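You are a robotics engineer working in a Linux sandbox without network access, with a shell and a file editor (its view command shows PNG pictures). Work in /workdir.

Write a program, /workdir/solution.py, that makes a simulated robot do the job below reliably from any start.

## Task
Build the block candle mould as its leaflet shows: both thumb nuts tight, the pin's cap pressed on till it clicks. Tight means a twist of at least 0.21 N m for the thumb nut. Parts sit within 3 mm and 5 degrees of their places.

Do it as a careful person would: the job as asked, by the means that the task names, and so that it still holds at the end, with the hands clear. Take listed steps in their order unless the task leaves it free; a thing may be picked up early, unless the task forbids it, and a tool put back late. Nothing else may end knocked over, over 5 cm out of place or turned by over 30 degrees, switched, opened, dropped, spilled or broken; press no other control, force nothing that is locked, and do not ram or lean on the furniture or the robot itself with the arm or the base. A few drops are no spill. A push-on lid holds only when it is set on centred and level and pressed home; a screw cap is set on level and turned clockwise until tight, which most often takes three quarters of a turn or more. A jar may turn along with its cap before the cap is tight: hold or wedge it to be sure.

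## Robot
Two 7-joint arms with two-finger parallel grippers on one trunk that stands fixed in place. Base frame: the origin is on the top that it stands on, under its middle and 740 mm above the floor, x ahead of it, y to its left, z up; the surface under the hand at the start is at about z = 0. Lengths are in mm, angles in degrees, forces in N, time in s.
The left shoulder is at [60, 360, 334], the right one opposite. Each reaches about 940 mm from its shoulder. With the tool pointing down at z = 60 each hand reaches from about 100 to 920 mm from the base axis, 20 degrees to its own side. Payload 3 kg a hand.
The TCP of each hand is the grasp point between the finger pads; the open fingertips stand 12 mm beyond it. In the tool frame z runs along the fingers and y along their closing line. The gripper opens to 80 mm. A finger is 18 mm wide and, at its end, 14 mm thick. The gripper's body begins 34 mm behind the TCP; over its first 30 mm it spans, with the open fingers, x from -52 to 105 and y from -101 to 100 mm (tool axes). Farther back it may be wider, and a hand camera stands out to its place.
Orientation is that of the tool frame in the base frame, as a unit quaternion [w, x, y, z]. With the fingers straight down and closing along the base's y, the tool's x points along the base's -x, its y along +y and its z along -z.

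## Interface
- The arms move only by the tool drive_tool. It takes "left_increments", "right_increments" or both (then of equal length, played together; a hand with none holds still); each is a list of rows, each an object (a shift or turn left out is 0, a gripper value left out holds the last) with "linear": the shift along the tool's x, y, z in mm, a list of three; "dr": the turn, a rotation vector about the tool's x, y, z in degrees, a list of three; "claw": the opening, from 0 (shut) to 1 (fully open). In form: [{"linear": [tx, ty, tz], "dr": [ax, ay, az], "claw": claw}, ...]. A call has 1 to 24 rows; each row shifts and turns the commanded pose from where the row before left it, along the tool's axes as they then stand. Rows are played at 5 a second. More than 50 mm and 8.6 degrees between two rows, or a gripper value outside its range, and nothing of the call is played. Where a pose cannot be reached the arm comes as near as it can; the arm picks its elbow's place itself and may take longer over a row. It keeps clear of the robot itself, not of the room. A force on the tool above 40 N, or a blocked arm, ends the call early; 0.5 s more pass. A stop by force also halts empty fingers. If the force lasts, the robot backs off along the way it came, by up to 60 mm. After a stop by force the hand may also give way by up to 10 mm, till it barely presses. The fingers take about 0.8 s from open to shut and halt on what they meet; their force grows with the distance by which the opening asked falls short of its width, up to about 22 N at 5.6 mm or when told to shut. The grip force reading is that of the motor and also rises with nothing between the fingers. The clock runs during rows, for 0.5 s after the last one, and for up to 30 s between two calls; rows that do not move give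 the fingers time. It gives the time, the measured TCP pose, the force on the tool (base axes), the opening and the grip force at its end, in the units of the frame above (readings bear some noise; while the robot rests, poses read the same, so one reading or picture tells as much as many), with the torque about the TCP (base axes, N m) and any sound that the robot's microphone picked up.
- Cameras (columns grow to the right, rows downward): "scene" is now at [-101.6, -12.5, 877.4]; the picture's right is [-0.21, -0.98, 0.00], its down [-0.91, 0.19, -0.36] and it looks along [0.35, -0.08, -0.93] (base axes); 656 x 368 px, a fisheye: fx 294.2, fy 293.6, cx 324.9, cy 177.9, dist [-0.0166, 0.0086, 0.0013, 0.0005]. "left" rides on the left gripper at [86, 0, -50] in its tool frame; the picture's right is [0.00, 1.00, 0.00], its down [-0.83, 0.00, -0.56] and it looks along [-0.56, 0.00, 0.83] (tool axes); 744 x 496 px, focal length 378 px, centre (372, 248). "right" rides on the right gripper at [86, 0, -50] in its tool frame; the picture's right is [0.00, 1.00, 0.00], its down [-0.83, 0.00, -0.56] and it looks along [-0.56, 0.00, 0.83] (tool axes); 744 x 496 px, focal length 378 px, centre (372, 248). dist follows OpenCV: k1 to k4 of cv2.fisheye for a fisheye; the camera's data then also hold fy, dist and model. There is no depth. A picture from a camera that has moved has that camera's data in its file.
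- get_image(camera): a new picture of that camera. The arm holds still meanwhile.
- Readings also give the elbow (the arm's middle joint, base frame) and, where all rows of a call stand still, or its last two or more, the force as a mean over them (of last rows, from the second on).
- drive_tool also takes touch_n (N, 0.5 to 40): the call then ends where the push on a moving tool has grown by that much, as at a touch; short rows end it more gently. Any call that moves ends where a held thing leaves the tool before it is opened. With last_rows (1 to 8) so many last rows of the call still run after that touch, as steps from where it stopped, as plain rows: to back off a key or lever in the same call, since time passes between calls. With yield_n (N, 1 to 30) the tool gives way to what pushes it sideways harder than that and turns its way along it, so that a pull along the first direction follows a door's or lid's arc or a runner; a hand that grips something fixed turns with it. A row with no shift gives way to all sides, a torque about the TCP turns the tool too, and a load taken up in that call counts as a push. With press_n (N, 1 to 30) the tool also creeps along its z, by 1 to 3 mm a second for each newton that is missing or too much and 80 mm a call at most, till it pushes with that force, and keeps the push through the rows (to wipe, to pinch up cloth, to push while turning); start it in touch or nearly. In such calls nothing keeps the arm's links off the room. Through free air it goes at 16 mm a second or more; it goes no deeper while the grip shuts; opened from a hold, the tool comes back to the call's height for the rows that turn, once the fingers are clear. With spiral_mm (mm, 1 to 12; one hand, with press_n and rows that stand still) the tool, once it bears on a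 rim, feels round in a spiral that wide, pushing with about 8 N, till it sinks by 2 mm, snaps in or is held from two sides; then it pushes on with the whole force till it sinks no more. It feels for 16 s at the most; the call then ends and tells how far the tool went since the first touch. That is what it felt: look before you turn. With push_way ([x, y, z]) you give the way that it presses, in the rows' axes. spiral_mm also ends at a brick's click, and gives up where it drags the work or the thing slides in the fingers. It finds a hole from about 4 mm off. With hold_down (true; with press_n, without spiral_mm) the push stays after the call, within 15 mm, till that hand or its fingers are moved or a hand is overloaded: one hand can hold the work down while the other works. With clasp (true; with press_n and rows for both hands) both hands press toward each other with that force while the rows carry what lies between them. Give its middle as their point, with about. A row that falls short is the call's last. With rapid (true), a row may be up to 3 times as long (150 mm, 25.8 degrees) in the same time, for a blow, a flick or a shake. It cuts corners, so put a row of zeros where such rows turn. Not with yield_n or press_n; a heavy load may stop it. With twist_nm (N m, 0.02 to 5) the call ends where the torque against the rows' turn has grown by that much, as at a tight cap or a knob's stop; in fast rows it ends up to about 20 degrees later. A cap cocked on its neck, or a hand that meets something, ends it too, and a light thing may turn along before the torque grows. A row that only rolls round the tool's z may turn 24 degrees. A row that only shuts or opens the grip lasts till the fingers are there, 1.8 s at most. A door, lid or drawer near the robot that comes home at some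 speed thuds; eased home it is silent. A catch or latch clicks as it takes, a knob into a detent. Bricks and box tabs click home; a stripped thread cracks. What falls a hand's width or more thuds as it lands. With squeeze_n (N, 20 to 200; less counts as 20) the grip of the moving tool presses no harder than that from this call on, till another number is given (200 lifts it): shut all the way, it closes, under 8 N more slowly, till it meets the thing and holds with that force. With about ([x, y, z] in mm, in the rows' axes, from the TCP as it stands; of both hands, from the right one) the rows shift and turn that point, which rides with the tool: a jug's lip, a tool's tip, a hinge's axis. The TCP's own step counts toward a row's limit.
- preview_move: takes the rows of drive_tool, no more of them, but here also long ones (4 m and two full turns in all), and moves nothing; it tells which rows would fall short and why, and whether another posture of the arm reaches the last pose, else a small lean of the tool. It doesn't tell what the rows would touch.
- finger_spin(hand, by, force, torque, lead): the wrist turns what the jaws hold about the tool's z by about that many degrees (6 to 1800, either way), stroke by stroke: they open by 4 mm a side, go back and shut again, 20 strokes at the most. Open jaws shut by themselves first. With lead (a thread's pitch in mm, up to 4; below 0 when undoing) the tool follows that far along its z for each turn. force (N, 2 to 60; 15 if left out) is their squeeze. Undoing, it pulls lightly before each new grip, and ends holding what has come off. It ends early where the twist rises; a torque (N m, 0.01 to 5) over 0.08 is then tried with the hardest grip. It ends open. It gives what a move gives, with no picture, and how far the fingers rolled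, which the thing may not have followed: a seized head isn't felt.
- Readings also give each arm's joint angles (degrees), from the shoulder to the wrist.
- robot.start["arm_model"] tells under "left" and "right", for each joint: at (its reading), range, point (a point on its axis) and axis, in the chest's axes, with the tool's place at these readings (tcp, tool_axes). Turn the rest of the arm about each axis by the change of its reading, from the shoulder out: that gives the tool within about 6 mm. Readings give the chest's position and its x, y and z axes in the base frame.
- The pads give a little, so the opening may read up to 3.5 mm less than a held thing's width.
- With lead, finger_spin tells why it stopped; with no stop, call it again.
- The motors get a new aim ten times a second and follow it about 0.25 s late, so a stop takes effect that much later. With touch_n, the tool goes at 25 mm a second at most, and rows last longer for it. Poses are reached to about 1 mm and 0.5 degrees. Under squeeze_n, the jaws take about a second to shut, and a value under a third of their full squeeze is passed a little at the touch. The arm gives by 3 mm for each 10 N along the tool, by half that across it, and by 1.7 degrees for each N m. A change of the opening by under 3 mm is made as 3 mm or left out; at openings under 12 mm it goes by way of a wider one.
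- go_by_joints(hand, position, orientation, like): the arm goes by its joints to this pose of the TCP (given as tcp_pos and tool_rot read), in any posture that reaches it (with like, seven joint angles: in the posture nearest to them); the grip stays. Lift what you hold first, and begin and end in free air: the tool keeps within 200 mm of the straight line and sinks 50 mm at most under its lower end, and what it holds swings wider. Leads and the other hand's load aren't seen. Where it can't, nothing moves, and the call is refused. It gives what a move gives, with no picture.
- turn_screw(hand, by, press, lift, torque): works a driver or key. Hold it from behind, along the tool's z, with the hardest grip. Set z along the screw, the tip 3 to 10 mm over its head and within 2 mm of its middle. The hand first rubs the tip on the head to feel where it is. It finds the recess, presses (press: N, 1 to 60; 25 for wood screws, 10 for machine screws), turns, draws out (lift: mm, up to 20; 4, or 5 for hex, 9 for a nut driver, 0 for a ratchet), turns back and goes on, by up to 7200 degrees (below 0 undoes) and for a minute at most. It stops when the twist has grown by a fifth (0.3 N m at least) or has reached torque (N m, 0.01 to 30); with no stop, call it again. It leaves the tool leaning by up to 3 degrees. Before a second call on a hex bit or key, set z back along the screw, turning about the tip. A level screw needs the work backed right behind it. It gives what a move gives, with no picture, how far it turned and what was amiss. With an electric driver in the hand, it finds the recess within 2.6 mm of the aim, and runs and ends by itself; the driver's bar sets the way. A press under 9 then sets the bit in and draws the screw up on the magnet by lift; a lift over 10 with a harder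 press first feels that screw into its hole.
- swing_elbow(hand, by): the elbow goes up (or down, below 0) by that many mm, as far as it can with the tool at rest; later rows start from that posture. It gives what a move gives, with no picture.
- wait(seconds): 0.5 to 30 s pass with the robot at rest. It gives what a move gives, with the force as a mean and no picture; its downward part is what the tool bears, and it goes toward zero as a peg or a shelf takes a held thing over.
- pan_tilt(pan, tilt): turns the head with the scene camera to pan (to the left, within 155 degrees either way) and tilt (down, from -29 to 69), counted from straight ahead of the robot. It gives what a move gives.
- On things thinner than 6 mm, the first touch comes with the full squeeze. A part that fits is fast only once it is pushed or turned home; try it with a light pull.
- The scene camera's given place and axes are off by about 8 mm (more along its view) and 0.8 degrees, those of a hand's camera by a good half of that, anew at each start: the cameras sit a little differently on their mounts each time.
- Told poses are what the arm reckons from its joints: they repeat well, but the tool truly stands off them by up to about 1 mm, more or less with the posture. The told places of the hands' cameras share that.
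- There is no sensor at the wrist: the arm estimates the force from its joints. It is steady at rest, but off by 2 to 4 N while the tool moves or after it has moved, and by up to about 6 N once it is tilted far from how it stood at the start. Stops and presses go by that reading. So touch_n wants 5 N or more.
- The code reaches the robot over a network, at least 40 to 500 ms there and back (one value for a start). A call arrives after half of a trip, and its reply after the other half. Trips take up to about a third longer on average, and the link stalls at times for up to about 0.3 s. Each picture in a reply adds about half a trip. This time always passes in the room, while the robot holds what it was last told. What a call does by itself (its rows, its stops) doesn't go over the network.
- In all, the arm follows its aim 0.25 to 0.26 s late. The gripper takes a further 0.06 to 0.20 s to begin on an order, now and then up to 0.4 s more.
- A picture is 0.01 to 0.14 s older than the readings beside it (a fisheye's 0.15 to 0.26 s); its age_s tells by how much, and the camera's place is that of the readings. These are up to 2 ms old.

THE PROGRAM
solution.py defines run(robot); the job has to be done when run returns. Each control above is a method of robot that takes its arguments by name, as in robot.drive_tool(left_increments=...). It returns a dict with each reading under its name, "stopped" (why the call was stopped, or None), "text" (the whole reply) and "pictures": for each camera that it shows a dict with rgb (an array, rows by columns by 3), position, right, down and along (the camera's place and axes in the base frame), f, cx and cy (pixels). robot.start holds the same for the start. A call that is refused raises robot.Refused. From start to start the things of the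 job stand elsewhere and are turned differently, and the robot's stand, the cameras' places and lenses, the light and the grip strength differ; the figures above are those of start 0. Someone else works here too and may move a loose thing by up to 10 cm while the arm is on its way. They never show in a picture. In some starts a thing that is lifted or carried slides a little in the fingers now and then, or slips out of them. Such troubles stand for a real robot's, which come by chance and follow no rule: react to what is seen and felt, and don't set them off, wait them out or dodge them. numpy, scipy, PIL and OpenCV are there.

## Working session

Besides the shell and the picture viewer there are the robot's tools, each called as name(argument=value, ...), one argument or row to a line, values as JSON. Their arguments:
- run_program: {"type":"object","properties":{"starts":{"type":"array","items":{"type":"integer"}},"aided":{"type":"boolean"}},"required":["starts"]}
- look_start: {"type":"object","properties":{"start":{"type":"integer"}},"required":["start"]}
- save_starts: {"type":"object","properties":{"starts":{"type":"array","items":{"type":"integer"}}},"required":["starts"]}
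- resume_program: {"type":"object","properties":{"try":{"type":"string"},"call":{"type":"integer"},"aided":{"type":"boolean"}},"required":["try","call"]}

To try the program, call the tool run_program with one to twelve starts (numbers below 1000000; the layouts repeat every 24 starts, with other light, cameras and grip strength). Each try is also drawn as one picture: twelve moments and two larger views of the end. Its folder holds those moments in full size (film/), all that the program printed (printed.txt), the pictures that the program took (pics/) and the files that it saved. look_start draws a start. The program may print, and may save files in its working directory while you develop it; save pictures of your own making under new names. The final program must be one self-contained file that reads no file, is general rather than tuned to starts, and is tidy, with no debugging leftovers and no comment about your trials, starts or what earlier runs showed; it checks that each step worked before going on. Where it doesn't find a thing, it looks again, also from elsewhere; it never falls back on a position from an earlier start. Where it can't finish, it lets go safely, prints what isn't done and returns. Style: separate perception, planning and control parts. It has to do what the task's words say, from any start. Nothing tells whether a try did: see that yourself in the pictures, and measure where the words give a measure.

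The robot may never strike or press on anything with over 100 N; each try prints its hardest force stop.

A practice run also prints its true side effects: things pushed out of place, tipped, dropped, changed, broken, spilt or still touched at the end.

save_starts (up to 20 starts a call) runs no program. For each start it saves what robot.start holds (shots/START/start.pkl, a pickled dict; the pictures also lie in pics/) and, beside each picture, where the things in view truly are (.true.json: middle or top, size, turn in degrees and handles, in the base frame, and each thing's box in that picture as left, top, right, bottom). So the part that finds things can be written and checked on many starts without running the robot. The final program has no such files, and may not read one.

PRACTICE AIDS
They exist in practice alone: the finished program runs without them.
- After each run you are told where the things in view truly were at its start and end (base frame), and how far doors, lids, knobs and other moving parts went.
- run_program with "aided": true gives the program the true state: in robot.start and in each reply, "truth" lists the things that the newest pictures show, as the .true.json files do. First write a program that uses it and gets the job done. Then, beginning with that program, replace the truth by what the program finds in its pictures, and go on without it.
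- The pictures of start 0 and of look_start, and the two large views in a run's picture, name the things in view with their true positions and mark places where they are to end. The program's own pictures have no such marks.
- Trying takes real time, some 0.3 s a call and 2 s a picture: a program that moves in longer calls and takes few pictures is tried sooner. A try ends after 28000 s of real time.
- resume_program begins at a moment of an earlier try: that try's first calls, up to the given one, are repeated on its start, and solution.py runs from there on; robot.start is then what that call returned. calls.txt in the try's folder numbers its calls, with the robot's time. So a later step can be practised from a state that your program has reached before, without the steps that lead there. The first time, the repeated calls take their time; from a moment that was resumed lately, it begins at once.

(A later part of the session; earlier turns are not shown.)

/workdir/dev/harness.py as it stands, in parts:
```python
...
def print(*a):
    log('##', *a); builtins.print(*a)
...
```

```bash
cd /workdir && cat src/50_planner*
```

```text
class Clutter:
    """Points on the skins of the things that an arm has to keep clear of."""

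    def __init__(self, things, *others):
        self.points = np.concatenate([[(0, 0, -999)], *others,
                                      *(carry(thing.pose, thing.kind.shape.skin) for thing in things)])
        self.tree = cKDTree(self.points[::3])

    def distance(self, points):
        return np.minimum(self.tree.query(points, distance_upper_bound=150)[0], 150)

    def near(self, pose, reach):
        """The points within a level reach of a pose."""
        return self.points[np.linalg.norm(self.points[:, :2] - pose[:2, 3], axis=1) < reach]


class Scene:
    """What the program knows of the things on the table. A part in a hand is not among them."""

    def __init__(self):
        self.things, self.table = [], None
        self.strangers = np.zeros((0, 3))  # points on things that are no part of the job

    def all_of(self, kind):
        return [thing for thing in self.things if thing.kind is kind]

    @property
    def placed(self):
        """The things whose places are known."""
        return [thing for thing in self.things if not thing.astray and not (thing.on and thing.on.astray)]

    def blockers(self, *without):
        return [(thing.pose, thing.kind.shape.solids) for thing in self.placed if thing not in without]

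    def clutter(self, without=None, filled=()):
        """The clutter without one thing, as it will be once some more seats are filled."""
        coming = [Thing(seat.kind, seat.pose) for seat in filled]
        return Clutter([thing for thing in self.things if thing is not without] + coming, self.strangers)

    def vacant(self, kind, seats=None):
        """Those of some seats, or else of the rack's slots, that are for a kind and have none like it in them."""
        seats = rack_slots(*self.all_of(RACK)) if seats is None else seats
        return [seat for seat in seats if seat.kind is kind and not self.is_taken(kind, seat.pose)]

    def is_taken(self, kind, pose):
        """Whether a known thing of a kind's shape is about where one at some pose would be."""
        middle = Thing(kind, pose).middle
        return any(np.linalg.norm((thing.middle - middle) * [1, 1, 0.6]) < 14
                   for thing in self.placed if thing.kind.shape is kind.shape)


@dataclass(eq=False)
class Route:
    """A way between a gate high over the table and a pose for work, from which it rises straight up."""
    side: str
    gate: np.ndarray
    above: np.ndarray
    lifted: np.ndarray
    work: np.ndarray
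    stroke: list  # the poses that the hand has to go through from the pose for work
    posture: np.ndarray  # at the gate
    cost: float


@dataclass(eq=False)
class Move:
    """How one arm takes a part to a seat."""
    thing: Thing
    hold: Hold
    fetch: Route
    seat: Seat
    twin: np.ndarray
    drop: float
    bring: Route
    cost: float


GATE_HEIGHT = 330.0
ROOM = box((-400, 680), (-1000, 540), (-400, 1400))  # the arms stay within this
PARKED = {'left': np.array([0, -54, 0, 132, 0, 102, 0.0]), 'right': np.array([-18, -42, -28, 126, -20, 95, -12.0])}
ARM_COSTS = {'right': 0.0, 'left': 2.0}
STROKE = 60.0  # how far a nut is turned in one grip
# How a route may bow on its way up: a climb with a step and a tilt toward a heading, which is 0 away from the
# shoulder, and then the height of its gate.
BOWS = [(40, *bow, GATE_HEIGHT) for bow in ((0, 0, 0), (45, 0, 0), (0, 15, 0), (90, 0, 0), (-45, 0, 0),
                                            (40, 15, 70), (40, 15, -70), (-90, 0, 0), (0, -15, 0))]
BOWS += [(130, 100, 0, 0, GATE_HEIGHT), (170, 116, -36, -11, 190), (125, 160, -35, 0, 190)]
WIDE_BOWS = [(climb, step, tilt, heading, height) for height, heading, (climb, step), tilt in itertools.product(
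    (GATE_HEIGHT, 190), sorted(range(-150, 181, 30), key=abs), ((25, 70), (130, 60), (40, 130), (110, 130)), (0, -25))]


def gap_to_solids(points, pose, solids):
    """The least distance from some points to each of some boxes at a pose, up to 10 mm."""
    local = pose[:3, :3].T @ points.T - (pose[:3, 3] @ pose[:3, :3])[:, None]
    low, high = solids[:, 0].min(axis=0) - 10, solids[:, 1].max(axis=0) + 10
    near = ((local > low[:, None]) & (local < high[:, None])).all(axis=0)
    return box_distance(local.T[near], solids).min(axis=0, initial=10) if near.any() else np.full(len(solids), 10.0)


def hand_is_clear(points, poses, opening):
    solids = hand_solids(opening)
    needed = np.where(np.arange(len(solids)) < 6, 0.8, 4.0)
    for pose in poses:
        lowest = pose[2, 3] + (solids * pose[2, :3]).min(axis=1).sum(axis=1)
        if (lowest < needed).any() or (
                gap_to_solids(points[points[:, 2] > lowest.min() - 5], pose, solids) < needed).any():
            return False
    return True


def opening_for(hold, taking):
    return min(80.0, max(hold.width + (16 if taking else 8), 13))


def holds_as_it_lies(thing, clutter):
    """More holds for a part that has fallen: from above, with the fingertips as low as its ground allows."""
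    kind, near = thing.kind, clutter.near(thing.pose, 400)
    found = [Hold(shift(z=kind.height) @ turn(x=180) @ hold.pose, hold.width, hold.cost, True)
             for hold in kind.holds if hold.rough and tilt_of(thing.pose) > 170]
    seeds = [hold for hold in kind.holds if hold.pose[2, 2] < -0.999]
    for flip, seed, share, pitch in itertools.product(kind.flips, seeds, (0.55, 0.75, 1), (0, 20, -12, -24, 35, 46)):
        height = share * kind.height if share < 1 else min(seed.pose[2, 3], kind.height - 3)
        pose = thing.pose @ flip @ shift(z=height - seed.pose[2, 3]) @ seed.pose
        across = pose[:3, 1].copy()
        down = unit(across[2] * across - UP)
        pose[:3, :3] = np.c_[np.cross(across, down), across, down]
        for sink in (15, 8, 4, 2.5, 1.2, 0.4) if abs(across[2]) < 0.72 else ():
            work = pose @ shift(z=min(sink - tip_depth(pitch), 0)) @ turn(y=pitch)
            if hand_is_clear(near, [work], opening_for(seed, True)):
                cost = seed.cost + 6 * abs(across[2]) + 2 * share - 1
                found += [Hold(inverse(thing.pose) @ work, seed.width, cost + 5 * rough, rough)
                          for rough in (False, True)]
                break
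    return found


def holds_for(thing, clutter):
    return thing.kind.holds + (holds_as_it_lies(thing, clutter) if thing.fallen else [])


def presses_on(thing):
    """Ways to set the shut fingertips on a part as it lies, on its middle or toward its corners."""
    skin, found, spots = carry(thing.pose, thing.kind.shape.skin), [], [thing.middle]
    for spot in thing.middle + 0.6 * (carry(thing.pose, thing.kind.shape.corners) - thing.middle):
        if all(np.linalg.norm((spot - other)[:2]) > 20 for other in spots):
            spots.append(spot)
    for rank, spot in enumerate(spots):
        top = shift(*spot[:2], skin[np.linalg.norm((skin - spot)[:, :2], axis=1) < 17, 2].max(initial=0))
        found += [Hold(inverse(thing.pose) @ top @ hold.pose, 0, hold.cost + 2 * bool(rank))
                  for hold in DRAGS if hand_is_clear(skin, [top @ hold.pose], 0)]
    return found


def on_table(kind, pose):
    """A part's pose, moved till the part rests on the table with its middle over the origin."""
    return shift(*-carry(pose, [0, 0, kind.height / 2])[:2], -carry(pose, kind.shape.skin)[:, 2].min()) @ pose


def tipped(kind, hold, tilt):
    """How a hand can set a part on the table so near to a tilt that it falls that way: one pose, or none."""
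    leeway, drop = (14, 0.5) if tilt else (32, 5)
    poses = [FINGERS_DOWN @ turn(y=pitch) @ inverse(hold.pose) for pitch in range(-40, 71, 2)]
    for pose in sorted(poses, key=lambda pose: abs(tilt_of(pose) - tilt)):
        if abs(tilt_of(pose) - tilt) > leeway:
            break
        for low in (shift(z=height) @ on_table(kind, pose) for height in (0, drop)):
            if hand_is_clear(np.zeros((0, 3)), [low @ hold.pose], opening_for(hold, False)):
                return [low]
    return []


def stroke_poses(axis, start, angle=STROKE):
    """The poses of a tool that turns a nut clockwise about an upright axis."""
    pivot = shift(*axis[:3, 3])
    return [pivot @ turn(z=-turned) @ inverse(pivot) @ start
            for turned in np.linspace(0, angle, int(abs(angle) / 7.6) + 2)]


def along(step):
    """The motion of a tool that goes through a step, as a function of its first pose."""
    return lambda start: between(start, shift(*step) @ start, 10)


class Planner:
    """Chooses the arm, the hold and the arm's postures for each move of a part."""

    def __init__(self, scene, models):
        self.scene, self.models = scene, models
        self.refused = []  # the routes that the robot said it can't follow
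        self.other_arm = {side: models[other].balls(PARKED[other]) for side, other in itertools.permutations(models)}

    def gaps(self, side, postures, clutter):
        """For each posture, the arm's gaps to its own body, to the other arm and to the room's things."""
        model = self.models[side]
        balls = model.balls(postures)
        room, links = -box_distance(balls, [ROOM])[..., 0], (model.LINK_OF >= 3) & (model.LINK_OF <= 6)
        room[:, links] = np.min([room[:, links], balls[:, links, 2] - 12, clutter.distance(balls[:, links])], axis=0)
        return np.c_[model.own_gap(balls), model.gap_to_arm(balls, self.other_arm[side]),
                     (room - model.RADII)[:, model.LINK_OF >= 3].min(axis=1)]

    def strain(self, side, postures, clutter):
        """How awkward each posture is; infinite where the arm is at a limit or too near anything."""
        model, strain = self.models[side], np.full(len(postures), np.inf)
        usable = np.nan_to_num(model.slack(postures).min(axis=1)) >= 1.5
        if usable.any():
            postures = postures[usable]
            agility = np.linalg.svd(model.jacobians(postures)[1], compute_uv=False)[:, -1]
            gaps = self.gaps(side, postures, clutter) - [0, 3, 0]
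            margins = np.c_[model.slack(postures) / 15, (agility - 15) / 50, (gaps + 2) / [42, 45, 27]]
            costs = 4 * (np.clip(1 - margins, 0, 1) ** 2).sum(axis=1) + np.clip(6 - gaps, 0, 8).sum(axis=1) / 2
            costs += np.abs(postures[:, [2, 4]]).sum(axis=1) / 300
            strain[usable] = np.where(margins.min(axis=1) > 0, costs, np.inf)
        return strain

    def stances(self, side, pose, clutter):
        """The usable postures for a pose, easiest first, and their strains."""
        postures = self.models[side].postures(pose)
        strain = self.strain(side, postures, clutter)
        order = np.argsort(strain)[:np.isfinite(strain).sum()]
        return postures[order], strain[order]

    def trace(self, side, starts, poses, clutter):
        """Follows poses from several postures. Gives the last postures and the cost of each way."""
        model = self.models[side]
        chain = model.follow(starts, poses)
        worst = self.strain(side, chain.reshape(-1, 7), clutter).reshape(-1, len(starts)).max(axis=0)
        cramped = np.nan_to_num(model.slack(chain)).min(axis=(0, 2)) < 8
        return chain[-1], np.maximum(0.3 * worst, worst - 3) + 2.5 * cramped

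    def sweep_is_clear(self, side, start, end, clutter, load):
        """Whether the arm and its load stay in free air while the joints turn evenly."""
        model = self.models[side]
        postures = np.linspace(start, end, int(np.abs(end - start).max() / 4) + 2)
        hand, tools = model.LINK_OF == 7, model.frames(postures)[-1]
        gaps = [*self.gaps(side, postures, clutter).T,
                (clutter.distance(model.balls(postures)[:, hand]) - model.RADII[hand]).min(axis=1),
                tools[:, 2, 3] - GATE_HEIGHT + 60]
        if load is not None:
            gaps.append(clutter.distance([carry(tool, load) for tool in tools]).min(axis=1))
        return all(gap.min() >= min(12, gap[0], gap[-1]) - 1 for gap in gaps)

    def way(self, side, start, end, load=None):
        """Postures that lead from one posture in free air to another. The load is a held part's points."""
        clutter = self.scene.clutter()
        if self.sweep_is_clear(side, start, end, clutter, load):
            return [end]
        chance = np.random.default_rng(0)
        for spread in (20, 35, 55):
            vias = start + chance.uniform(0.2, 0.8, (1500, 1)) * (end - start) + chance.normal(0, spread, (1500, 7))
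            tools = self.models[side].frames(vias)[-1]
            vias = vias[(tools[:, 2, 3] > GATE_HEIGHT) & (tools[:, 2, 2] < -0.4)]
            vias = vias[self.strain(side, vias, clutter) < 5]
            vias = sorted(vias, key=lambda via: np.linalg.norm(via - start) + np.linalg.norm(via - end))[:30]
            firsts = [via for via in vias if self.sweep_is_clear(side, start, via, clutter, load)]
            lasts = [via for via in vias if self.sweep_is_clear(side, via, end, clutter, load)]
            for first, last in sorted(itertools.product(firsts, lasts), key=lambda pair: pair[0] is not pair[1]):
                if self.sweep_is_clear(side, first, last, clutter, load):
                    return [first, end] if first is last else [first, last, end]
        return None

    def route(self, side, kind, hold, work, rise, opening, clutter, limit=np.inf, stroke=()):
        """The easiest route by which a hand gets to a part and away again, with it or without, or None."""
        model, near = self.models[side], clutter.near(work, 300)
        if not hand_is_clear(near, [work, *stroke], opening):
            return None
        starts, strain = self.stances(side, work, clutter)
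        lifted = between(work, shift(z=rise) @ work, 12)
        if not len(starts) or strain[0] > limit or not hand_is_clear(near, lifted, opening):
            return None
        some = np.unique((np.linspace(0, 1, 26) ** 1.5 * (len(starts) - 1)).astype(int))
        strain = strain[some] + (2 * self.trace(side, starts[some], stroke, clutter)[1] if stroke else 0)
        starts = model.follow(starts[some], lifted[::-2][::-1])[-1]
        usable = np.isfinite(strain + self.strain(side, starts, clutter))
        starts, strain, best = starts[usable], strain[usable], None
        with_part = np.r_[near, carry(work @ inverse(hold.pose), kind.shape.skin)]
        outward = bearing(model.shoulder, work[:3, 3])

        def load_gap(pose):
            return gap_to_solids(near, pose @ inverse(hold.pose), kind.shape.solids).min()

        least_gap = min(3, load_gap(lifted[-1]) - 1)
        for climb, step, tilt, heading, height in BOWS + WIDE_BOWS * hold.rough if usable.any() else ():
            pivot = upright(*lifted[-1][:3, 3], outward + heading)
            above = pivot @ shift(step, 0, climb) @ turn(y=tilt) @ inverse(pivot) @ lifted[-1]
            gate = shift(z=max(height - above[2, 3], 1)) @ above
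            way = between(lifted[-1], above, 15) + between(above, gate, 30)
            if hand_is_clear(with_part, way, opening) and all(load_gap(pose) > least_gap for pose in way):
                ends, costs = self.trace(side, starts, way, clutter)
                costs += strain + abs(step) / 150 + abs(tilt) / 25 + 2 * (height < GATE_HEIGHT)
                costs += self.doubt(side, work, ends)
                if costs.min() < (np.inf if best is None else best.cost):
                    best = Route(side, gate, above, lifted[-1], work, stroke, ends[costs.argmin()], costs.min())
                if costs.min() < strain.min() + 1:
                    break
        return best

    def doubt(self, side, work, postures):
        """What it costs more to try a route like some that were refused."""
        costs = np.zeros(len(postures))
        for route in self.refused:
            if route.side == side and apart(route.work, work) < 20 and tilt_of(inverse(route.work) @ work) < 10:
                same = (np.abs(postures - route.posture).max(axis=1) < 20) & is_near(route.work, work, 3, 3)
                costs += np.where(same, np.inf, 1.2)
        return costs

    def direct(self, thing, seats, grip=None, filled=(), routes=None):
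        """The easiest move of a part to one of the seats in one hold, or None.

        With a grip, the part is in that hand already. The move is made once some more seats are filled.
        Routes that were planned before in the same scene can be handed in.
        """
        clutter, kind, best = self.scene.clutter(thing, filled), thing.kind, None
        routes = {} if routes is None else routes

        def route(side, hold, work, rise, opening, limit):
            key = side, rise, opening, *work.round(2).ravel()
            if key not in routes:
                routes[key] = self.route(side, kind, hold, work, rise, opening, clutter, limit)
            return routes[key]

        options = [(grip.side, grip.hold)] if grip else itertools.product(ARM_COSTS, holds_for(thing, clutter))
        for side, hold in sorted(options, key=lambda option: ARM_COSTS[option[0]] + option[1].cost):
            spent = ARM_COSTS[side] + hold.cost
            limit = np.inf if best is None else best.cost - spent - 0.8
            if limit < 0:
                break
            ends, fetch = list(self.ends(seats, hold, clutter)), None
            if ends and not grip:
                rise = 6 if hold.rough else 25
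                fetch = route(side, hold, thing.pose @ hold.pose, rise, opening_for(hold, True), 2 * limit)
                if fetch is None:
                    continue
                spent += 0.5 * fetch.cost
            for seat, twin, drop, work in ends:
                bring = route(side, hold, work, seat.depth - drop + 16, opening_for(hold, False), limit)
                cost = np.inf if bring is None else spent + bring.cost + drop / 25
                cost += 0 if seat.tilt is None else abs(tilt_of(twin) - seat.tilt) / 5
                if cost < (np.inf if best is None else best.cost):
                    best = Move(thing, hold, fetch, seat, twin, drop, bring, cost)
        return best

    @staticmethod
    def ends(seats, hold, clutter):
        """The ways in which the hand has room to set a part on a seat: with the least drop for each twin."""
        twins = None
        for seat in seats:
            near = clutter.near(seat.pose, 300)
            if twins is None:
                twins = seat.kind.twins if seat.tilt is None else tipped(seat.kind, hold, seat.tilt)
            for twin in () if hold.rough and seat.on else twins:
                for drop in seat.drops:
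                    work = shift(z=drop) @ seat.pose @ twin @ hold.pose
                    if hand_is_clear(near, [work], opening_for(hold, False)):
                        yield seat, twin, drop, work
                        break

    def free_spots(self, thing, filled=()):
        """Where a part can be set down: in the rack, or on bare table where the arms have most room."""
        slots = self.scene.vacant(thing.kind)
        return slots + (self.bare_spots(thing, filled) if thing.fallen or not slots else [])

    def bare_spots(self, thing, filled=()):
        """Seats on the table, where a long part that has fallen lies, and any other part stands."""
        kind, clutter, lies = thing.kind, self.scene.clutter(thing, filled), thing.fallen and thing.kind in RACKED
        rest = on_table(kind, turn(x=lies * (94 if kind is PIN else 90)))
        radius = np.linalg.norm(carry(rest, kind.shape.corners)[:, :2], axis=1).max()
        spots = lattice(20, 180, 500, 0) + [320, -200, 0]
        spots = spots[(self.scene.table.room(spots) > radius + 8) & (clutter.distance(spots) > radius + 15)]
        yaws = np.arange(0, 360 / len(kind.flips) if lies else kind.period or 1, 45)
        return [Seat(kind, upright(*spot, yaw) @ rest, 0) for spot in self.roomiest(spots, clutter) for yaw in yaws]

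    def roomiest(self, spots, clutter):
        """Those few of some spots on the table, well apart, where the arms have most room, best first."""
        reach, chosen = np.linalg.norm(spots[:, :2] - self.models['right'].shoulder[:2], axis=1), []
        merit = (clutter.distance(spots + [0, 0, 90]) + np.minimum(clutter.distance(spots), 70)
                 - np.maximum(np.abs(reach - 440) - 130, 0))
        for spot in spots[np.argsort(-merit)]:
            if len(chosen) < 8 and all(np.linalg.norm(spot - other) > 60 for other in chosen):
                chosen.append(spot)
        return chosen

    def relay(self, thing, seats, grip=None, filled=()):
        """A move that sets a part down where a direct move can take it to one of the seats, or None."""
        best, found, routes = None, dict(vars(thing)), {}
        for spot in self.free_spots(thing, filled):
            thing.put(spot.pose)
            second = self.direct(thing, seats, None, filled)
            vars(thing).update(found)
            first = second and self.direct(thing, [spot], grip, (), routes)
            if first:
                first.cost += second.cost + 3
                if best is None or first.cost < best.cost:
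                    best = first
                if second.cost < 6:
                    break
        return best

    def tip_over(self, thing, grip=None):
        """A move that turns a fallen part from its head onto its side, or from there upright, or None."""
        spots = {tuple(spot.pose[:3, 3]) for spot in self.bare_spots(thing)}
        seats = [Seat(thing.kind, upright(*spot, yaw), 0, tilt=90 * (tilt_of(thing.pose) > 120))
                 for spot in spots for yaw in range(0, 360, 45)]
        return self.direct(thing, seats, grip)

    def can_take(self, thing, clutter):
        return any(self.route(side, thing.kind, hold, thing.pose @ hold.pose, 6, opening_for(hold, True), clutter)
                   for side, hold in itertools.product(ARM_COSTS, holds_for(thing, clutter)))

    def move(self, things, seats, grip=None):
        """The next move toward having one of some parts on one of some seats, or None."""
        for thing in things:
            thing.ground()
        things = [thing for thing in things if grip or thing.on or self.can_take(thing, self.scene.clutter(thing))]
        moves = [self.direct(thing, seats, grip) for thing in things]
        if not any(move and move.cost < 12 for move in moves):
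            moves += [self.tip_over(thing, grip) if thing.overturned else self.relay(thing, seats, grip)
                      for thing in things]
        return min(filter(None, moves), key=lambda move: move.cost, default=None)

    def access(self, part, place, choices, motion=lambda work: ()):
        """The easiest of some holds for work on a part that stays on its ground and the route to it, or None.

        The motion gives the poses that the hand has to go through from its pose for work.
        """
        clutter, best, least = self.scene.clutter(part), None, np.inf
        for side, hold in itertools.product(ARM_COSTS, choices):
            spent, work = ARM_COSTS[side] + hold.cost, place @ hold.pose
            if not hold.rough and spent < least:
                route = self.route(side, part.kind, hold, work, 30, opening_for(hold, False), clutter,
                                   least - spent, motion(work))
                if route and spent + route.cost < least:
                    best, least = (hold, route), spent + route.cost
        return best

    def drag(self, thing):
        """A level step that takes a part out into the open and the access for sliding it so, or None."""
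        clutter, kind, start = self.scene.clutter(thing), thing.kind, thing.middle * [1, 1, 0]
        near, skin, spots = clutter.near(thing.pose, 400), carry(thing.pose, kind.shape.skin), []
        least_gap = min(gap_to_solids(near, thing.pose, kind.shape.solids).min(), 6) - 1.5
        for way in np.c_[ring(1, 24), np.zeros(24)]:
            ahead = start + way * (((skin - start) @ way).max() + 10)
            for step in np.outer(np.arange(10, 181, 10), way):
                if gap_to_solids(near, shift(*step) @ thing.pose, kind.shape.solids).min() < least_gap:
                    break
                if step @ way >= 30 and self.scene.table.room(ahead + step) > 0:
                    spots.append(start + step)
        steps = [spot - start for spot in self.roomiest(np.reshape(spots, (-1, 3)), clutter)]
        choices = sorted(presses_on(thing), key=lambda hold: hold.cost)
        for sure, step in itertools.product((True, False), steps):
            if self.can_take(Thing(kind, shift(*step) @ thing.pose), clutter) is sure:
                access = self.access(thing, thing.pose, choices, along(step))
                if access:
                    return step, access
        return None

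    def elbow_room(self, base):
        """Places a little farther out for a base that stands too near a shoulder, best first."""
        columns = np.array([ArmModel.MAST[0, :2], *(model.shoulder[:2] for model in self.models.values())])
        clutter, skin, found = self.scene.clutter(base), carry(base.pose, BASE.shape.skin), []

        def distances(step):
            return np.linalg.norm(base.pose[:2, 3] + step[:2] - columns, axis=1)

        now = distances(np.zeros(2))[1:].min()
        for step in lattice(7, 42, 42, 0) if now < 280 else ():
            gap = clutter.distance(skin[::3] + np.outer(np.linspace(0.25, 1, 4), step)[:, None]).min(axis=1)
            gain = min(distances(step)[1:].min(), 330) - now
            if gain > 15 and gap[-1] > 12 and gap.min() > 8 and np.linalg.norm(step) < 45:
                merit = gain + min(distances(step)[0], 280) + min(gap[-1], 40) / 3 - np.linalg.norm(step) / 4
                found.append((merit, step))
        return [base.pose[:3, 3] * [1, 1, 0] + step for _, step in sorted(found, key=lambda pair: -pair[0])][:24:3]
```

```bash
cd /workdir && cat src/40_arm*; cat dev/rp.py dev/pp.py dev/cm.py; cat tmp/d4.py; cat dev/m_short.py dev/m_drop.py dev/sum.sh
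```

```text
# ================================================================================================
# Planning
# ================================================================================================

class ArmModel:
    """Kinematics and rough bulk of one arm. A posture is a row of seven joint readings."""

    # Per joint: the twist and the side step from the joint before, then the step along the axis.
    LINKS = np.array([turn(x=twist) @ shift(aside, 0, along) for twist, aside, along in (
        (0, 0, 0), (-90, 0, 0), (90, 0, 316), (90, 82.5, 0), (-90, -82.5, 384), (90, 0, 0), (90, 88, 207))])
    ZERO = np.array([0, 0, 0, 0, 0, 180, 180.0])
    # Balls (x, y, z, radius) around the pedestal and each link, with the berth that the robot gives itself.
    # The last link is the tool.
    BALLS = (
        ((7, 11, -294, 87), (-76, -5, -287, 85), (5, 4, -227, 94), (61, -15, -330, 59)),
        ((1, -2, -161, 63), (-6, -25, -119, 65), (-11, -30, -25, 60), (0, -68, 0, 64)),
        ((-2, -21, 82, 63), (-4, -41, 47, 68), (1, -102, 23, 63), (3, -160, -2, 61)),
        ((0, 0, -95, 60), (42, 35, -42, 64), (83, 55, 0, 62)),
        ((0, 0, 55, 58), (-40, 35, 30, 58), (-83, 95, 0, 58)),
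        ((0, 0, -230, 56), (0, 45, -180, 44), (0, 75, -125, 36), (0, 85, -65, 38), (0, 75, 0, 52)),
        ((-8, 2, 6, 42), (31, 20, 11, 43), (85, 30, 2, 54), (88, -8, 3, 53), (75, 52, -2, 52)),
        ((-12, 4, -142, 43), (18, 5, -145, 46), (-12, 73, -112, 33), (93, 3, -67, 26), (57, -3, -89, 17),
         (-31, -1, -49, 32), (-21, 2, -83, 40), (2, -72, -98, 39), (14, 91, -83, 18),
         *((0, y, -52, 31) for y in (-82, 82)), *((0, y, z, 28) for y in (-41, 0, 41) for z in (-54, -89)),
         (0, -49, 9, 18), (0, 49, 9, 18)),
    )
    LINK_OF = np.concatenate([[k] * len(balls) for k, balls in enumerate(BALLS)])
    RADII = np.array([ball[3] for balls in BALLS for ball in balls], float)
    MAST = np.array([(-29, -10, 26, 53), (16, 11, 32, 30), (16, -11, 32, 30), (1, 0, 76, 28), (-24, -9, 84, 35),
                     *((-17 - 0.17 * z, 0, 130 + z, 22) for z in range(0, 480, 30)),
                     *((-95, 0, z, 34) for z in range(610, 800, 45)), (-130, 0, 880, 97)], float)

    def __init__(self, told, chest):
        self.shoulder = np.array(told['point'][0]) + chest
        self.limits = np.array(told['range'], float)
        side = np.sign(told['axis'][0][2])
        self.sense = np.array([side, 1, side, -1, side, -1, side])

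    @classmethod
    def _link(cls, k, angles):
        spin = np.zeros(np.shape(angles) + (4, 4))
        spin[..., 0, 0] = spin[..., 1, 1] = np.cos(angles)
        spin[..., 1, 0] = np.sin(angles)
        spin[..., 0, 1] = -spin[..., 1, 0]
        spin[..., 2, 2] = spin[..., 3, 3] = 1
        return cls.LINKS[k] @ spin

    def frames(self, postures):
        """The frames of the pedestal and the seven links, for rows of postures."""
        links = self._link(slice(7), np.radians(np.atleast_2d(postures) * self.sense + self.ZERO))
        frames = np.empty((8, len(links), 4, 4))
        frames[0] = shift(*self.shoulder)
        for k in range(7):
            frames[k + 1] = frames[k] @ links[:, k]
        return frames

    def balls(self, postures):
        return np.concatenate([(frame @ np.c_[np.array(balls)[:, :3], np.ones(len(balls))].T)[:, :3]
                               for frame, balls in zip(self.frames(postures), self.BALLS)],
                              axis=2).transpose(0, 2, 1)

    def postures(self, pose, spacing=2.5):
        """The postures within the joint limits that reach a pose, for a sweep of the last joint."""
        last = np.radians(np.arange(*self.limits[6], spacing) * self.sense[6] + self.ZERO[6])
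        wrist = pose @ inverse(self._link(6, last))
        seen = (inverse(wrist) @ np.r_[self.shoulder, 1])[:, :3]
        upper, lower = np.hypot(316, 82.5), np.hypot(384, 82.5)
        with np.errstate(invalid='ignore', divide='ignore'):
            bend = np.arccos(((seen ** 2).sum(1) - upper ** 2 - lower ** 2) / (2 * upper * lower))
            elbow = -bend - np.arctan2(82.5, 316) - np.arctan2(82.5, 384)
            along = inverse(self._link(3, np.nan_to_num(elbow)) @ self._link(4, 0.0)) @ [0, 0, -316, 1]
            roll = np.arcsin(seen[:, 2] / along[:, 0])
        found = []
        for fifth in (roll, np.pi - roll):
            sixth = (np.arctan2(along[:, 2], along[:, 0] * np.cos(fifth))
                     - np.arctan2(seen[:, 1], seen[:, 0]))
            forearm = self._link(3, elbow) @ self._link(4, fifth) @ self._link(5, sixth)
            ball = wrist[:, :3, :3] @ forearm[:, :3, :3].transpose(0, 2, 1)
            for sign in (1, -1):
                found.append(np.c_[np.arctan2(sign * ball[:, 1, 2], sign * ball[:, 0, 2]),
                                   sign * np.arccos(np.clip(ball[:, 2, 2], -1, 1)),
                                   np.arctan2(sign * ball[:, 2, 1], -sign * ball[:, 2, 0]),
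                                   elbow, fifth, sixth, last])
        middle = self.limits.mean(axis=1)
        found = (np.degrees(np.concatenate(found)) - self.ZERO) * self.sense
        found = (found - middle + 180) % 360 - 180 + middle
        return found[self.slack(found).min(axis=1) >= 0]

    def jacobians(self, postures):
        """The tool's poses, and how they move with each joint: mm per radian, and radians times 200."""
        frames = self.frames(postures)[1:]
        axes, levers = frames[..., :3, 2].T * self.sense, (frames[-1, :, :3, 3] - frames[..., :3, 3]).T
        moves = axes[[1, 2, 0]] * levers[[2, 0, 1]] - axes[[2, 0, 1]] * levers[[1, 2, 0]]
        return frames[-1], np.concatenate([moves, 200 * axes]).transpose(1, 0, 2)

    def follow(self, postures, poses):
        """The postures that lead through close poses with the least motion; not a number where none does."""
        chain = []
        for pose in poses:
            for _ in range(2):
                now, jacobians = self.jacobians(np.where(np.isnan(postures), 0, postures))
                spin = pose[:3, :3] @ now[:, :3, :3].transpose(0, 2, 1)
                spin = (spin - spin.transpose(0, 2, 1))[:, [2, 0, 1], [1, 2, 0]]
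                error = np.hstack([pose[:3, 3] - now[:, :3, 3], 100 * spin])
                across = jacobians.transpose(0, 2, 1)
                change = across @ np.linalg.solve(jacobians @ across + np.eye(6), error[..., None])
                postures = postures + np.degrees(change[..., 0])
            postures = np.where(np.abs(error).max(axis=1, keepdims=True) < 5, postures, np.nan)
            chain.append(postures)
        return np.array(chain)

    def slack(self, postures):
        """How far each joint is from its nearer limit."""
        return np.minimum(postures - self.limits[:, 0], self.limits[:, 1] - postures)

    @staticmethod
    def _gap(centres, radii, others, other_radii):
        squares = (centres ** 2).sum(axis=2)[:, :, None] + (others ** 2).sum(axis=2)[:, None]
        spans = np.sqrt(np.abs(squares - 2 * centres @ others.transpose(0, 2, 1)))
        return (spans - (radii[:, None] + other_radii)).reshape(len(spans), -1).min(axis=1)

    def own_gap(self, balls):
        """The least gap between the far links and the arm's own near links or the mast."""
        far, near = np.arange(len(self.RADII)) >= np.argmax(self.LINK_OF == 5) + 2, self.LINK_OF <= 2
        moving = self.LINK_OF >= 3
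        return np.minimum(self._gap(balls[:, far], self.RADII[far], balls[:, near], self.RADII[near]),
                          self._gap(balls[:, moving], self.RADII[moving], self.MAST[None, :, :3], self.MAST[:, 3]))

    def gap_to_arm(self, balls, other):
        return self._gap(balls, self.RADII, other, self.RADII)
# helpers to replay the pictures of a final (harness-free) run
exec(open('/workdir/dev/world.py').read()); import os
def log(*a): print(*a)
class Rec:
    def __init__(s,run,base):
        s.d=f'/workdir/runs/{run}/pics'; s.F={int(os.path.basename(f).split('_')[0]):f for f in sorted(glob.glob(s.d+'/*_right.json')+glob.glob(s.d+'/*_left.json'))}
        st=pickle.load(open('/workdir/shots/0/start.pkl','rb')); s.told=inverse(tool_pose(st,'right'))@camera_pose(st['pictures']['right']); s.mount={'right':s.told,'left':s.told}
        f=f'/workdir/tmp/mount_{run}.npy'
        if not os.path.exists(f):
            vs=[s.view(k) for k in sorted(s.F)[3:12]]; seen=[track([v],BASE.shape,base,UNCALIBRATED,()) for v in vs]; ok=[i for i,x in enumerate(seen) if x.support>0.6]
            m,sc=true_mount([vs[i] for i in ok],[seen[i].pose for i in ok]); print('cal',len(ok),sc); np.save(f,m)
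        s.mount['right']=np.load(f)
    def view(s,k,opening=30):
        f=s.F[k]; j=json.load(open(f)); j['rgb']=cv2.imread(f[:-4]+'png')[:,:,::-1]
        return View(j,camera_pose(j)@inverse(s.told),s.mount['right' if 'right' in f else 'left'],opening)
# pp.py run scale ids... : montage of a run's own pictures; with no ids lists them with the camera's place
import sys,glob,json,os,cv2,numpy as np
d=f'/workdir/runs/{sys.argv[1]}/pics'; F={int(os.path.basename(f).split('_')[0]):f for f in sorted(glob.glob(d+'/*.json')) if 'scene' not in f}
if len(sys.argv)==4 and '-' in sys.argv[3]:
    a,b=map(int,sys.argv[3].split('-'))
    print(' '.join(f"{k}{os.path.basename(F[k]).split('_')[1][0]}{np.round(json.load(open(F[k]))['position']).astype(int).tolist()}".replace(' ','') for k in sorted(F) if a<=k<=b))
else:
    s=float(sys.argv[2]); ims=[]
    for k in map(int,sys.argv[3:]):
        im=cv2.resize(cv2.imread(F[k][:-4]+'png'),None,fx=s,fy=s,interpolation=cv2.INTER_CUBIC if s>1 else cv2.INTER_AREA); cv2.putText(im,str(k),(4,18),0,0.6,(0,255,255),2); ims.append(im)
    n=max(1,1500//ims[0].shape[1]); ims+=[ims[0]*0]*(-len(ims)%n)
    cv2.imwrite('/workdir/tmp/m.png',np.vstack([np.hstack(ims[i:i+n]) for i in range(0,len(ims),n)]))
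# cm.py run first_pic last_pic : the calls between two pictures
import sys,glob,os
d=f'/workdir/runs/{sys.argv[1]}'; P=sorted(int(os.path.basename(f).split('_')[0]) for f in glob.glob(d+'/pics/*.json')); P=[p for p in P if p]
C=[l.split() for l in open(d+'/calls.txt') if l[0].isdigit()]; I=[c for c in C if c[-1]=='get_image']; M={int(c[0]):p for c,p in zip(I,P)}
a,b=[next(k for k,p in M.items() if p==int(x)) for x in sys.argv[2:4]]
print(' | '.join(f"{c[0]} {c[1]} {c[-1][:5]}"+(f" pic{M[int(c[0])]}" if int(c[0]) in M else '') for c in C if a<=int(c[0])<=b))
exec(open('/workdir/dev/rp.py').read())
for run,base,ks in (('043_start86',upright(304,-81,0,-91),(150,157,160,164)),('043_start73',upright(382,-413,0,-43),(112,117,119,124))):
    R=Rec(run,base); hold=PIN.holds[0]
    for k in ks:
        v=R.view(k,4.1); p=track([v],PIN.shape,v.tool@inverse(hold.pose),(0.5,0.6,0.1,0.5,3,0.5),(),v.tool).pose; out=[]
        for z in (15,30,45,60,75,88):
            c=carry(p,[0,0,z]); y=v.tool[:3,1]; pts=np.array([c+2*y,c-2*y]); at=v.pixels(pts); ac=unit(at-at[::-1]); off,ok=v.edge_offsets(at,ac,3)
            out.append(round(2+off.sum()/2*4/np.linalg.norm(at[0]-at[1]),2))
        c=carry(p,[0,0,5]); pts=np.array([c+10*y,c-10*y]); at=v.pixels(pts); off,ok=v.edge_offsets(at,unit(at-at[::-1]),3)
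        print(run,k,'rod r',np.array(out),'disc r',round(10+off.sum()/2*20/np.linalg.norm(at[0]-at[1]),2))
def _short(self, gap, twist):
    self.stroke(); return True
Wrench.tighten = _short
_gauge = Lookout.gauge
def _g(self, *a):
    _gauge(self, *a); return 0
Lookout.gauge = _g
def dev_main(b, st):
    b.build()
def _short(self, gap, twist):
    self.stroke(); return True
Wrench.tighten = _short
_gauge = Lookout.gauge
def _g(self, *a):
    _gauge(self, *a); return 0
Lookout.gauge = _g
DROP_SEATS = None
_carry = Builder.carry_out
def _carry_out(self, move):
    self._move = move
    return _carry(self, move)
Builder.carry_out = _carry_out
def dev_main(b, st):
    seed = int(abs(b._start['right_tcp_pos'][0] * 10 + b._start['left_tcp_pos'][1] * 1000 + b._start['pictures']['scene']['position'][0] * 77))
    rng = np.random.default_rng(seed + DROP_SEED)
    plan = {int(k): (rng.choice(['up', 'swing', 'swing']), rng.uniform()) for k in rng.choice(DROP_FROM, DROP_N, replace=False)}
    log('INJECT plan', sorted(plan))
    enter, leave = b.pilot.enter, b.pilot.leave
    def due(phase):
        seat = getattr(b, '_move', None) and b._move.seat
        k = b.seats.index(seat) if seat in b.seats else None
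        if b.grip and not b.upset and k in plan and plan[k][0] == phase: return plan.pop(k)[1]
    def drop(arm):
        log('INJECT drop', arm.grip.thing.kind.name, arm.tool[:3, 3].round())
        arm.open(min(80, arm.opening + 7)); arm.shut()
        raise Trouble('dropped')
    def _enter(route):
        f = due('swing')
        if f is not None:
            arm = b.arms[route.side]; start = arm.reading('joint angles')
            way = b.planner.way(arm.side, start, route.posture, arm.load)
            if way: b.pilot.swing(arm, start, start + f * (way[0] - start))
            drop(arm)
        enter(route)
    def _leave(until='gate'):
        f = due('up') if until == 'gate' else None
        if f is not None:
            arm, r = b.pilot.working, b.pilot.route
            leave('above'); arm.glide(shift(z=f * (r.gate[2, 3] - r.above[2, 3])) @ r.above)
            drop(arm)
        leave(until)
    b.pilot.enter, b.pilot.leave = _enter, _leave
    b.build()
DROP_SEED, DROP_N, DROP_FROM = 1, 3, np.arange(15)
#!/bin/bash
# sum.sh run_prefix : one line per move, only with anything unusual
for d in /workdir/runs/$1*; do echo "== $(basename $d)"; python3 - $d/log.txt <<'P'
import sys,re
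out=[];cur=None
for l in open(sys.argv[1]):
    l=re.sub(r' +',' ',l.rstrip()).replace('[ ','[').replace(' ]',']')
    if l.startswith('MOVE '):
        m=re.match(r'MOVE (.*) (left|right) at .* lean (\d+) drop (\d+) cost ([\d.]+) to .* (\w+)$',l)
        out.append(f"{m[1][:4]}:{m[2][0]}{m[3] if m[3]!='0' else ''}{'d'+m[4] if m[4]!='0' else ''}({float(m[5]):.0f}){'' if m[6]=='base' else '>'+m[6]}")
    elif l.startswith(' probe'):
        if float(l.split()[-1])>1.3: out.append('p'+l.split()[-1])
    elif l.startswith(' down'):
        if abs(float(l.split()[-1]))>1.5: out.append('dn'+l.split()[-1])
    elif l.startswith((' sits',' SLID',' SPIRAL',' MOVED')):
        v=[float(x) for x in re.search(r'\[(.*)\]',l)[1].split()]
        if max(map(abs,v))>1.5 or 'SPIRAL' in l: out.append(l.split('[')[0].strip()+str([round(x,1) for x in v]).replace(',',''))
    elif l.startswith('## Trouble') and 'fall short' in l: out.append('REF')
    elif l.startswith(('##','cpu')): out.append('{'+l[:110].replace('## ','')+'}')
    elif l.startswith((' SEEK','calibrated','INJECT')): out.append('<'+l.strip()[:120].replace('calibrated ','')+'>') if not l.startswith('cal') or float(l.split()[3])>0.4 else 0
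    elif l.startswith('ACCESS'): out.append('A:'+l[7]+''.join(l.split()[2:3]))
print(' '.join(out))
P
done
```

```bash
cd /workdir && cat runs/043_start88/printed.txt; ls runs/043_start88 runs/043_start88/film; tail -60 runs/043_start88/calls.txt | tr '\n' '|'; cat runs/043_start73/printed.txt
```

```text
Trouble: the left hand fell short of its aim.
Trouble: the left arm was stopped: stopped (left hand): the held thing left the tool; the commanded pose is now the measured one.
The post is no longer in the fingers.
The post is found 105 mm from where it was thought to be, tilted by 90 degrees.
Trouble: the left hand was stopped: stopped in row 3 (left hand): the arm was blocked; the commanded pose is now the measured one.
Trouble: the left hand was stopped: stopped in row 3 (left hand): the arm was blocked (forearm on something outside); the commanded pose is now the measured one.
Trouble: the left hand was stopped: stopped in row 5 (left hand): the arm was blocked; the commanded pose is now the measured one.
Trouble: the left hand was stopped: stopped in row 3 (left hand): the arm was blocked (forearm on something outside); the commanded pose is now the measured one.
Trouble: the left hand was stopped: stopped in row 3 (left hand): the arm was blocked (forearm on something outside); the commanded pose is now the measured one.
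Trouble: the left hand was stopped: stopped in row 3 (left hand): the arm was blocked (forearm on something outside); the commanded pose is now the measured one.
Giving up: one step has failed too often.
Not done: the post is not in its place, the fluted wall is not in its place, the fluted wall is not in its place, the smooth wall is not in its place, the smooth wall is not in its place, the frame is not in its place, the bar is not in its place, the nut is not in its place, the nut is not in its place, the cap is not in its place.
runs/043_start88:
calls.txt
film
film.png
pics
printed.txt
solution.py

runs/043_start88/film:
00_0s.png
01_27s.png
02_86s.png
03_110s.png
04_139s.png
05_178s.png
06_247s.png
07_305s.png
08_380s.png
09_470s.png
10_670s.png
11_796s.png
387 670.5 s drive_tool|388 673.0 s go_by_joints|389 675.1 s go_by_joints|390 677.6 s go_by_joints|391 678.4 s drive_tool|392 678.5 s preview_move|393 678.6 s get_image|394 683.8 s drive_tool|395 683.9 s get_image|396 685.7 s drive_tool|397 685.8 s get_image|398 688.6 s drive_tool|399 690.2 s drive_tool|400 693.5 s drive_tool|401 696.2 s go_by_joints|402 697.7 s go_by_joints|403 699.4 s go_by_joints|404 700.2 s drive_tool|405 700.3 s get_image|406 702.3 s go_by_joints|407 703.1 s drive_tool|408 703.2 s get_image|409 719.4 s drive_tool|410 722.6 s go_by_joints|411 724.6 s go_by_joints|412 727.1 s go_by_joints|413 728.0 s drive_tool|414 728.0 s preview_move|415 728.1 s get_image|416 733.2 s drive_tool|417 733.3 s get_image|418 735.2 s drive_tool|419 735.3 s get_image|420 737.1 s drive_tool|421 738.7 s drive_tool|422 742.0 s drive_tool|423 744.8 s go_by_joints|424 746.4 s go_by_joints|425 747.9 s go_by_joints|426 748.7 s drive_tool|427 748.8 s get_image|428 751.5 s go_by_joints|429 752.2 s drive_tool|430 752.3 s get_image|431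 769.7 s drive_tool|432 772.3 s go_by_joints|433 774.3 s go_by_joints|434 776.9 s go_by_joints|435 777.6 s drive_tool|436 777.8 s preview_move|437 777.8 s get_image|438 783.0 s drive_tool|439 783.1 s get_image|440 784.9 s drive_tool|441 785.0 s get_image|442 786.9 s drive_tool|443 788.5 s drive_tool|444 791.8 s drive_tool|445 794.6 s go_by_joints|446 796.3 s go_by_joints|Trouble: the pin is not seen where it should be.
The pin is found 68 mm from where it was thought to be, tilted by 111 degrees.
Trouble: the post stopped 11 mm above its place.
Trouble: the post stopped 11 mm above its place.
Trouble: the post stopped 11 mm above its place.
Trouble: the post stopped 11 mm above its place.
Trouble: the post stopped 10 mm above its place.
Trouble: the right hand fell short of its aim.
Trouble: the right hand was stopped: stopped in row 3 (right hand): the held thing left the tool; the commanded pose is now the measured one.
The post is no longer in the fingers.
The post is found 1 mm from where it was thought to be, tilted by 0 degrees.
Trouble: the base is not seen where it should be.
The base is found 0 mm from where it was thought to be, tilted by 0 degrees.
Trouble: the grip on a nut was 0 mm wide and pushed with 18 N.
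The base is found 29 mm from where it was thought to be, tilted by 0 degrees.
The mould is built.
```

View /workdir/runs/043_start88/film.png

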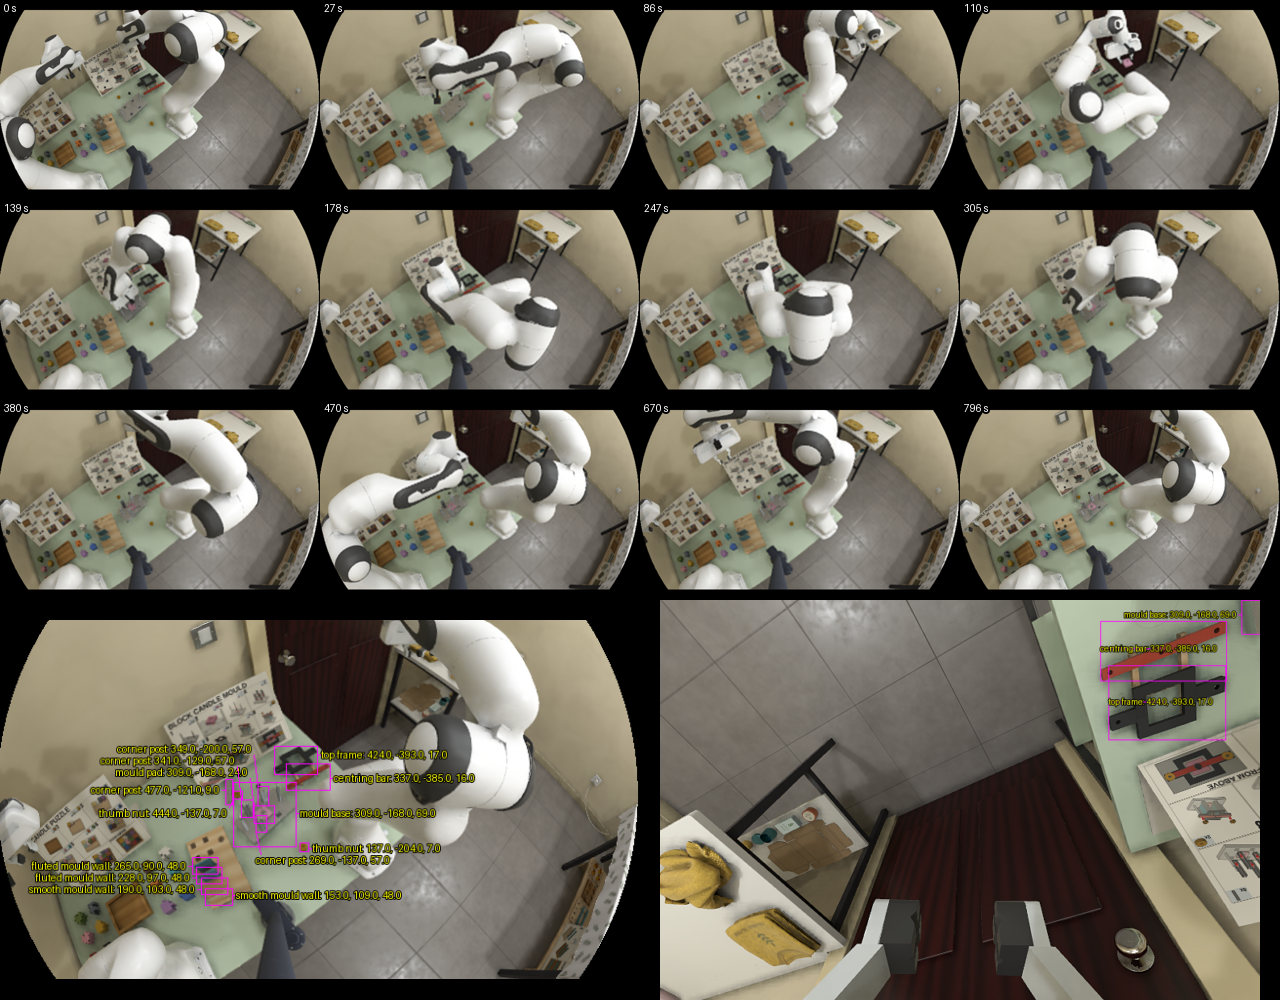

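```bash
cd /workdir && python3 dev/pp.py 043_start88 1 140-450
```

```text
144r[242,-116,249] 146r[243,-116,381] 153r[225,71,382] 155r[224,70,209] 157r[224,70,172] 164r[225,69,381] 171r[359,-286,381] 173r[359,-286,218] 175r[359,-286,176] 177r[359,-286,168] 185r[358,-287,218] 187r[358,-284,382] 195r[274,63,381] 197r[273,63,210] 200r[274,64,171] 206r[274,61,381] 211r[351,-214,381] 213r[350,-214,217] 215r[350,-215,178] 217r[351,-214,168] 231r[352,-214,217] 234r[349,-214,382] 239r[353,13,381] 241r[353,13,210] 243r[353,13,172] 250r[352,13,381] 254r[266,-44,365] 256r[266,-45,202] 258r[260,-51,176] 261r[259,-51,167] 270r[267,-44,202] 272r[268,-44,365] 279l[256,65,421] 282l[110,28,392] 285l[345,185,391] 290l[336,-54,395] 294l[159,210,380] 297l[253,35,420] 300l[256,64,421] 303l[257,64,421] 308l[284,66,420] 313l[332,190,381] 315l[331,191,211] 317l[332,191,170] 324l[332,192,381] 329l[363,-198,380] 331l[362,-198,218] 333l[362,-199,176] 335l[362,-198,166] 347r[348,-430,600] 350r[348,-60,600] 353r[388,-63,400] 356r[445,-202,370] 359r[256,9,371] 363r[258,-180,359] 371l[391,-78,341] 373l[391,-80,96] 375l[393,-78,55] 384r[348,-430,600] 387r[348,-60,600] 394l[391,-78,341] 397l[391,-79,96] 399l[393,-77,56] 407r[349,-430,600] 410r[348,-60,599] 418l[391,-79,341] 420l[392,-79,97] 428r[348,-430,600] 431r[348,-60,600] 439l[391,-79,341] 441l[391,-79,97] 443l[392,-78,56]
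```

```bash
cd /workdir && python3 dev/pp.py 043_start88 0.5 329 331 333 335 371 373 375 347 350 && python3 - <<'E'
import cv2,numpy as np
a=cv2.imread('/workdir/tmp/m.png'); b=cv2.imread('/workdir/runs/043_start88/film/09_470s.png'); print(a.shape,b.shape)
b=cv2.resize(b,None,fx=1.6,fy=1.6,interpolation=cv2.INTER_CUBIC)
o=np.zeros((a.shape[0]+b.shape[0],max(a.shape[1],b.shape[1]),3),np.uint8); o[:a.shape[0],:a.shape[1]]=a; o[a.shape[0]:,:b.shape[1]]=b; cv2.imwrite('/workdir/tmp/m.png',o)
E
python3 dev/cm.py 043_start88 324 384
```

```text
(744, 1488, 3) (400, 640, 3)
285 445.1 get_i pic324 | 286 447.4 go_by | 287 449.5 go_by | 288 450.3 drive | 289 450.3 previ | 290 450.4 get_i pic329 | 291 454.5 drive | 292 454.6 get_i pic331 | 293 457.4 drive | 294 457.4 get_i pic333 | 295 459.4 drive | 296 459.5 get_i pic335 | 297 461.9 drive | 298 463.2 drive | 299 464.4 drive | 300 465.6 drive | 301 467.2 drive | 302 469.8 drive | 303 471.5 go_by | 304 474.2 go_by | 305 475.9 go_by | 306 476.7 drive | 307 476.8 get_i pic347 | 308 478.7 go_by | 309 479.4 drive | 310 479.5 get_i pic350 | 311 482.4 go_by | 312 483.2 drive | 313 483.3 get_i pic353 | 314 485.8 go_by | 315 486.6 drive | 316 486.7 get_i pic356 | 317 490.8 go_by | 318 491.5 drive | 319 491.6 get_i pic359 | 320 494.1 go_by | 321 494.9 drive | 322 495.0 get_i pic363 | 323 526.8 drive | 324 530.1 go_by | 325 532.4 go_by | 326 534.3 go_by | 327 535.0 drive | 328 535.1 previ | 329 535.2 get_i pic371 | 330 540.3 drive | 331 540.4 get_i pic373 | 332 542.3 drive | 333 542.4 get_i pic375 | 334 544.2 drive | 335 545.8 drive | 336 549.2 drive | 337 551.9 go_by | 338 553.5 go_by | 339 555.8 go_by | 340 557.3 drive | 341 557.4 get_i pic384
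```

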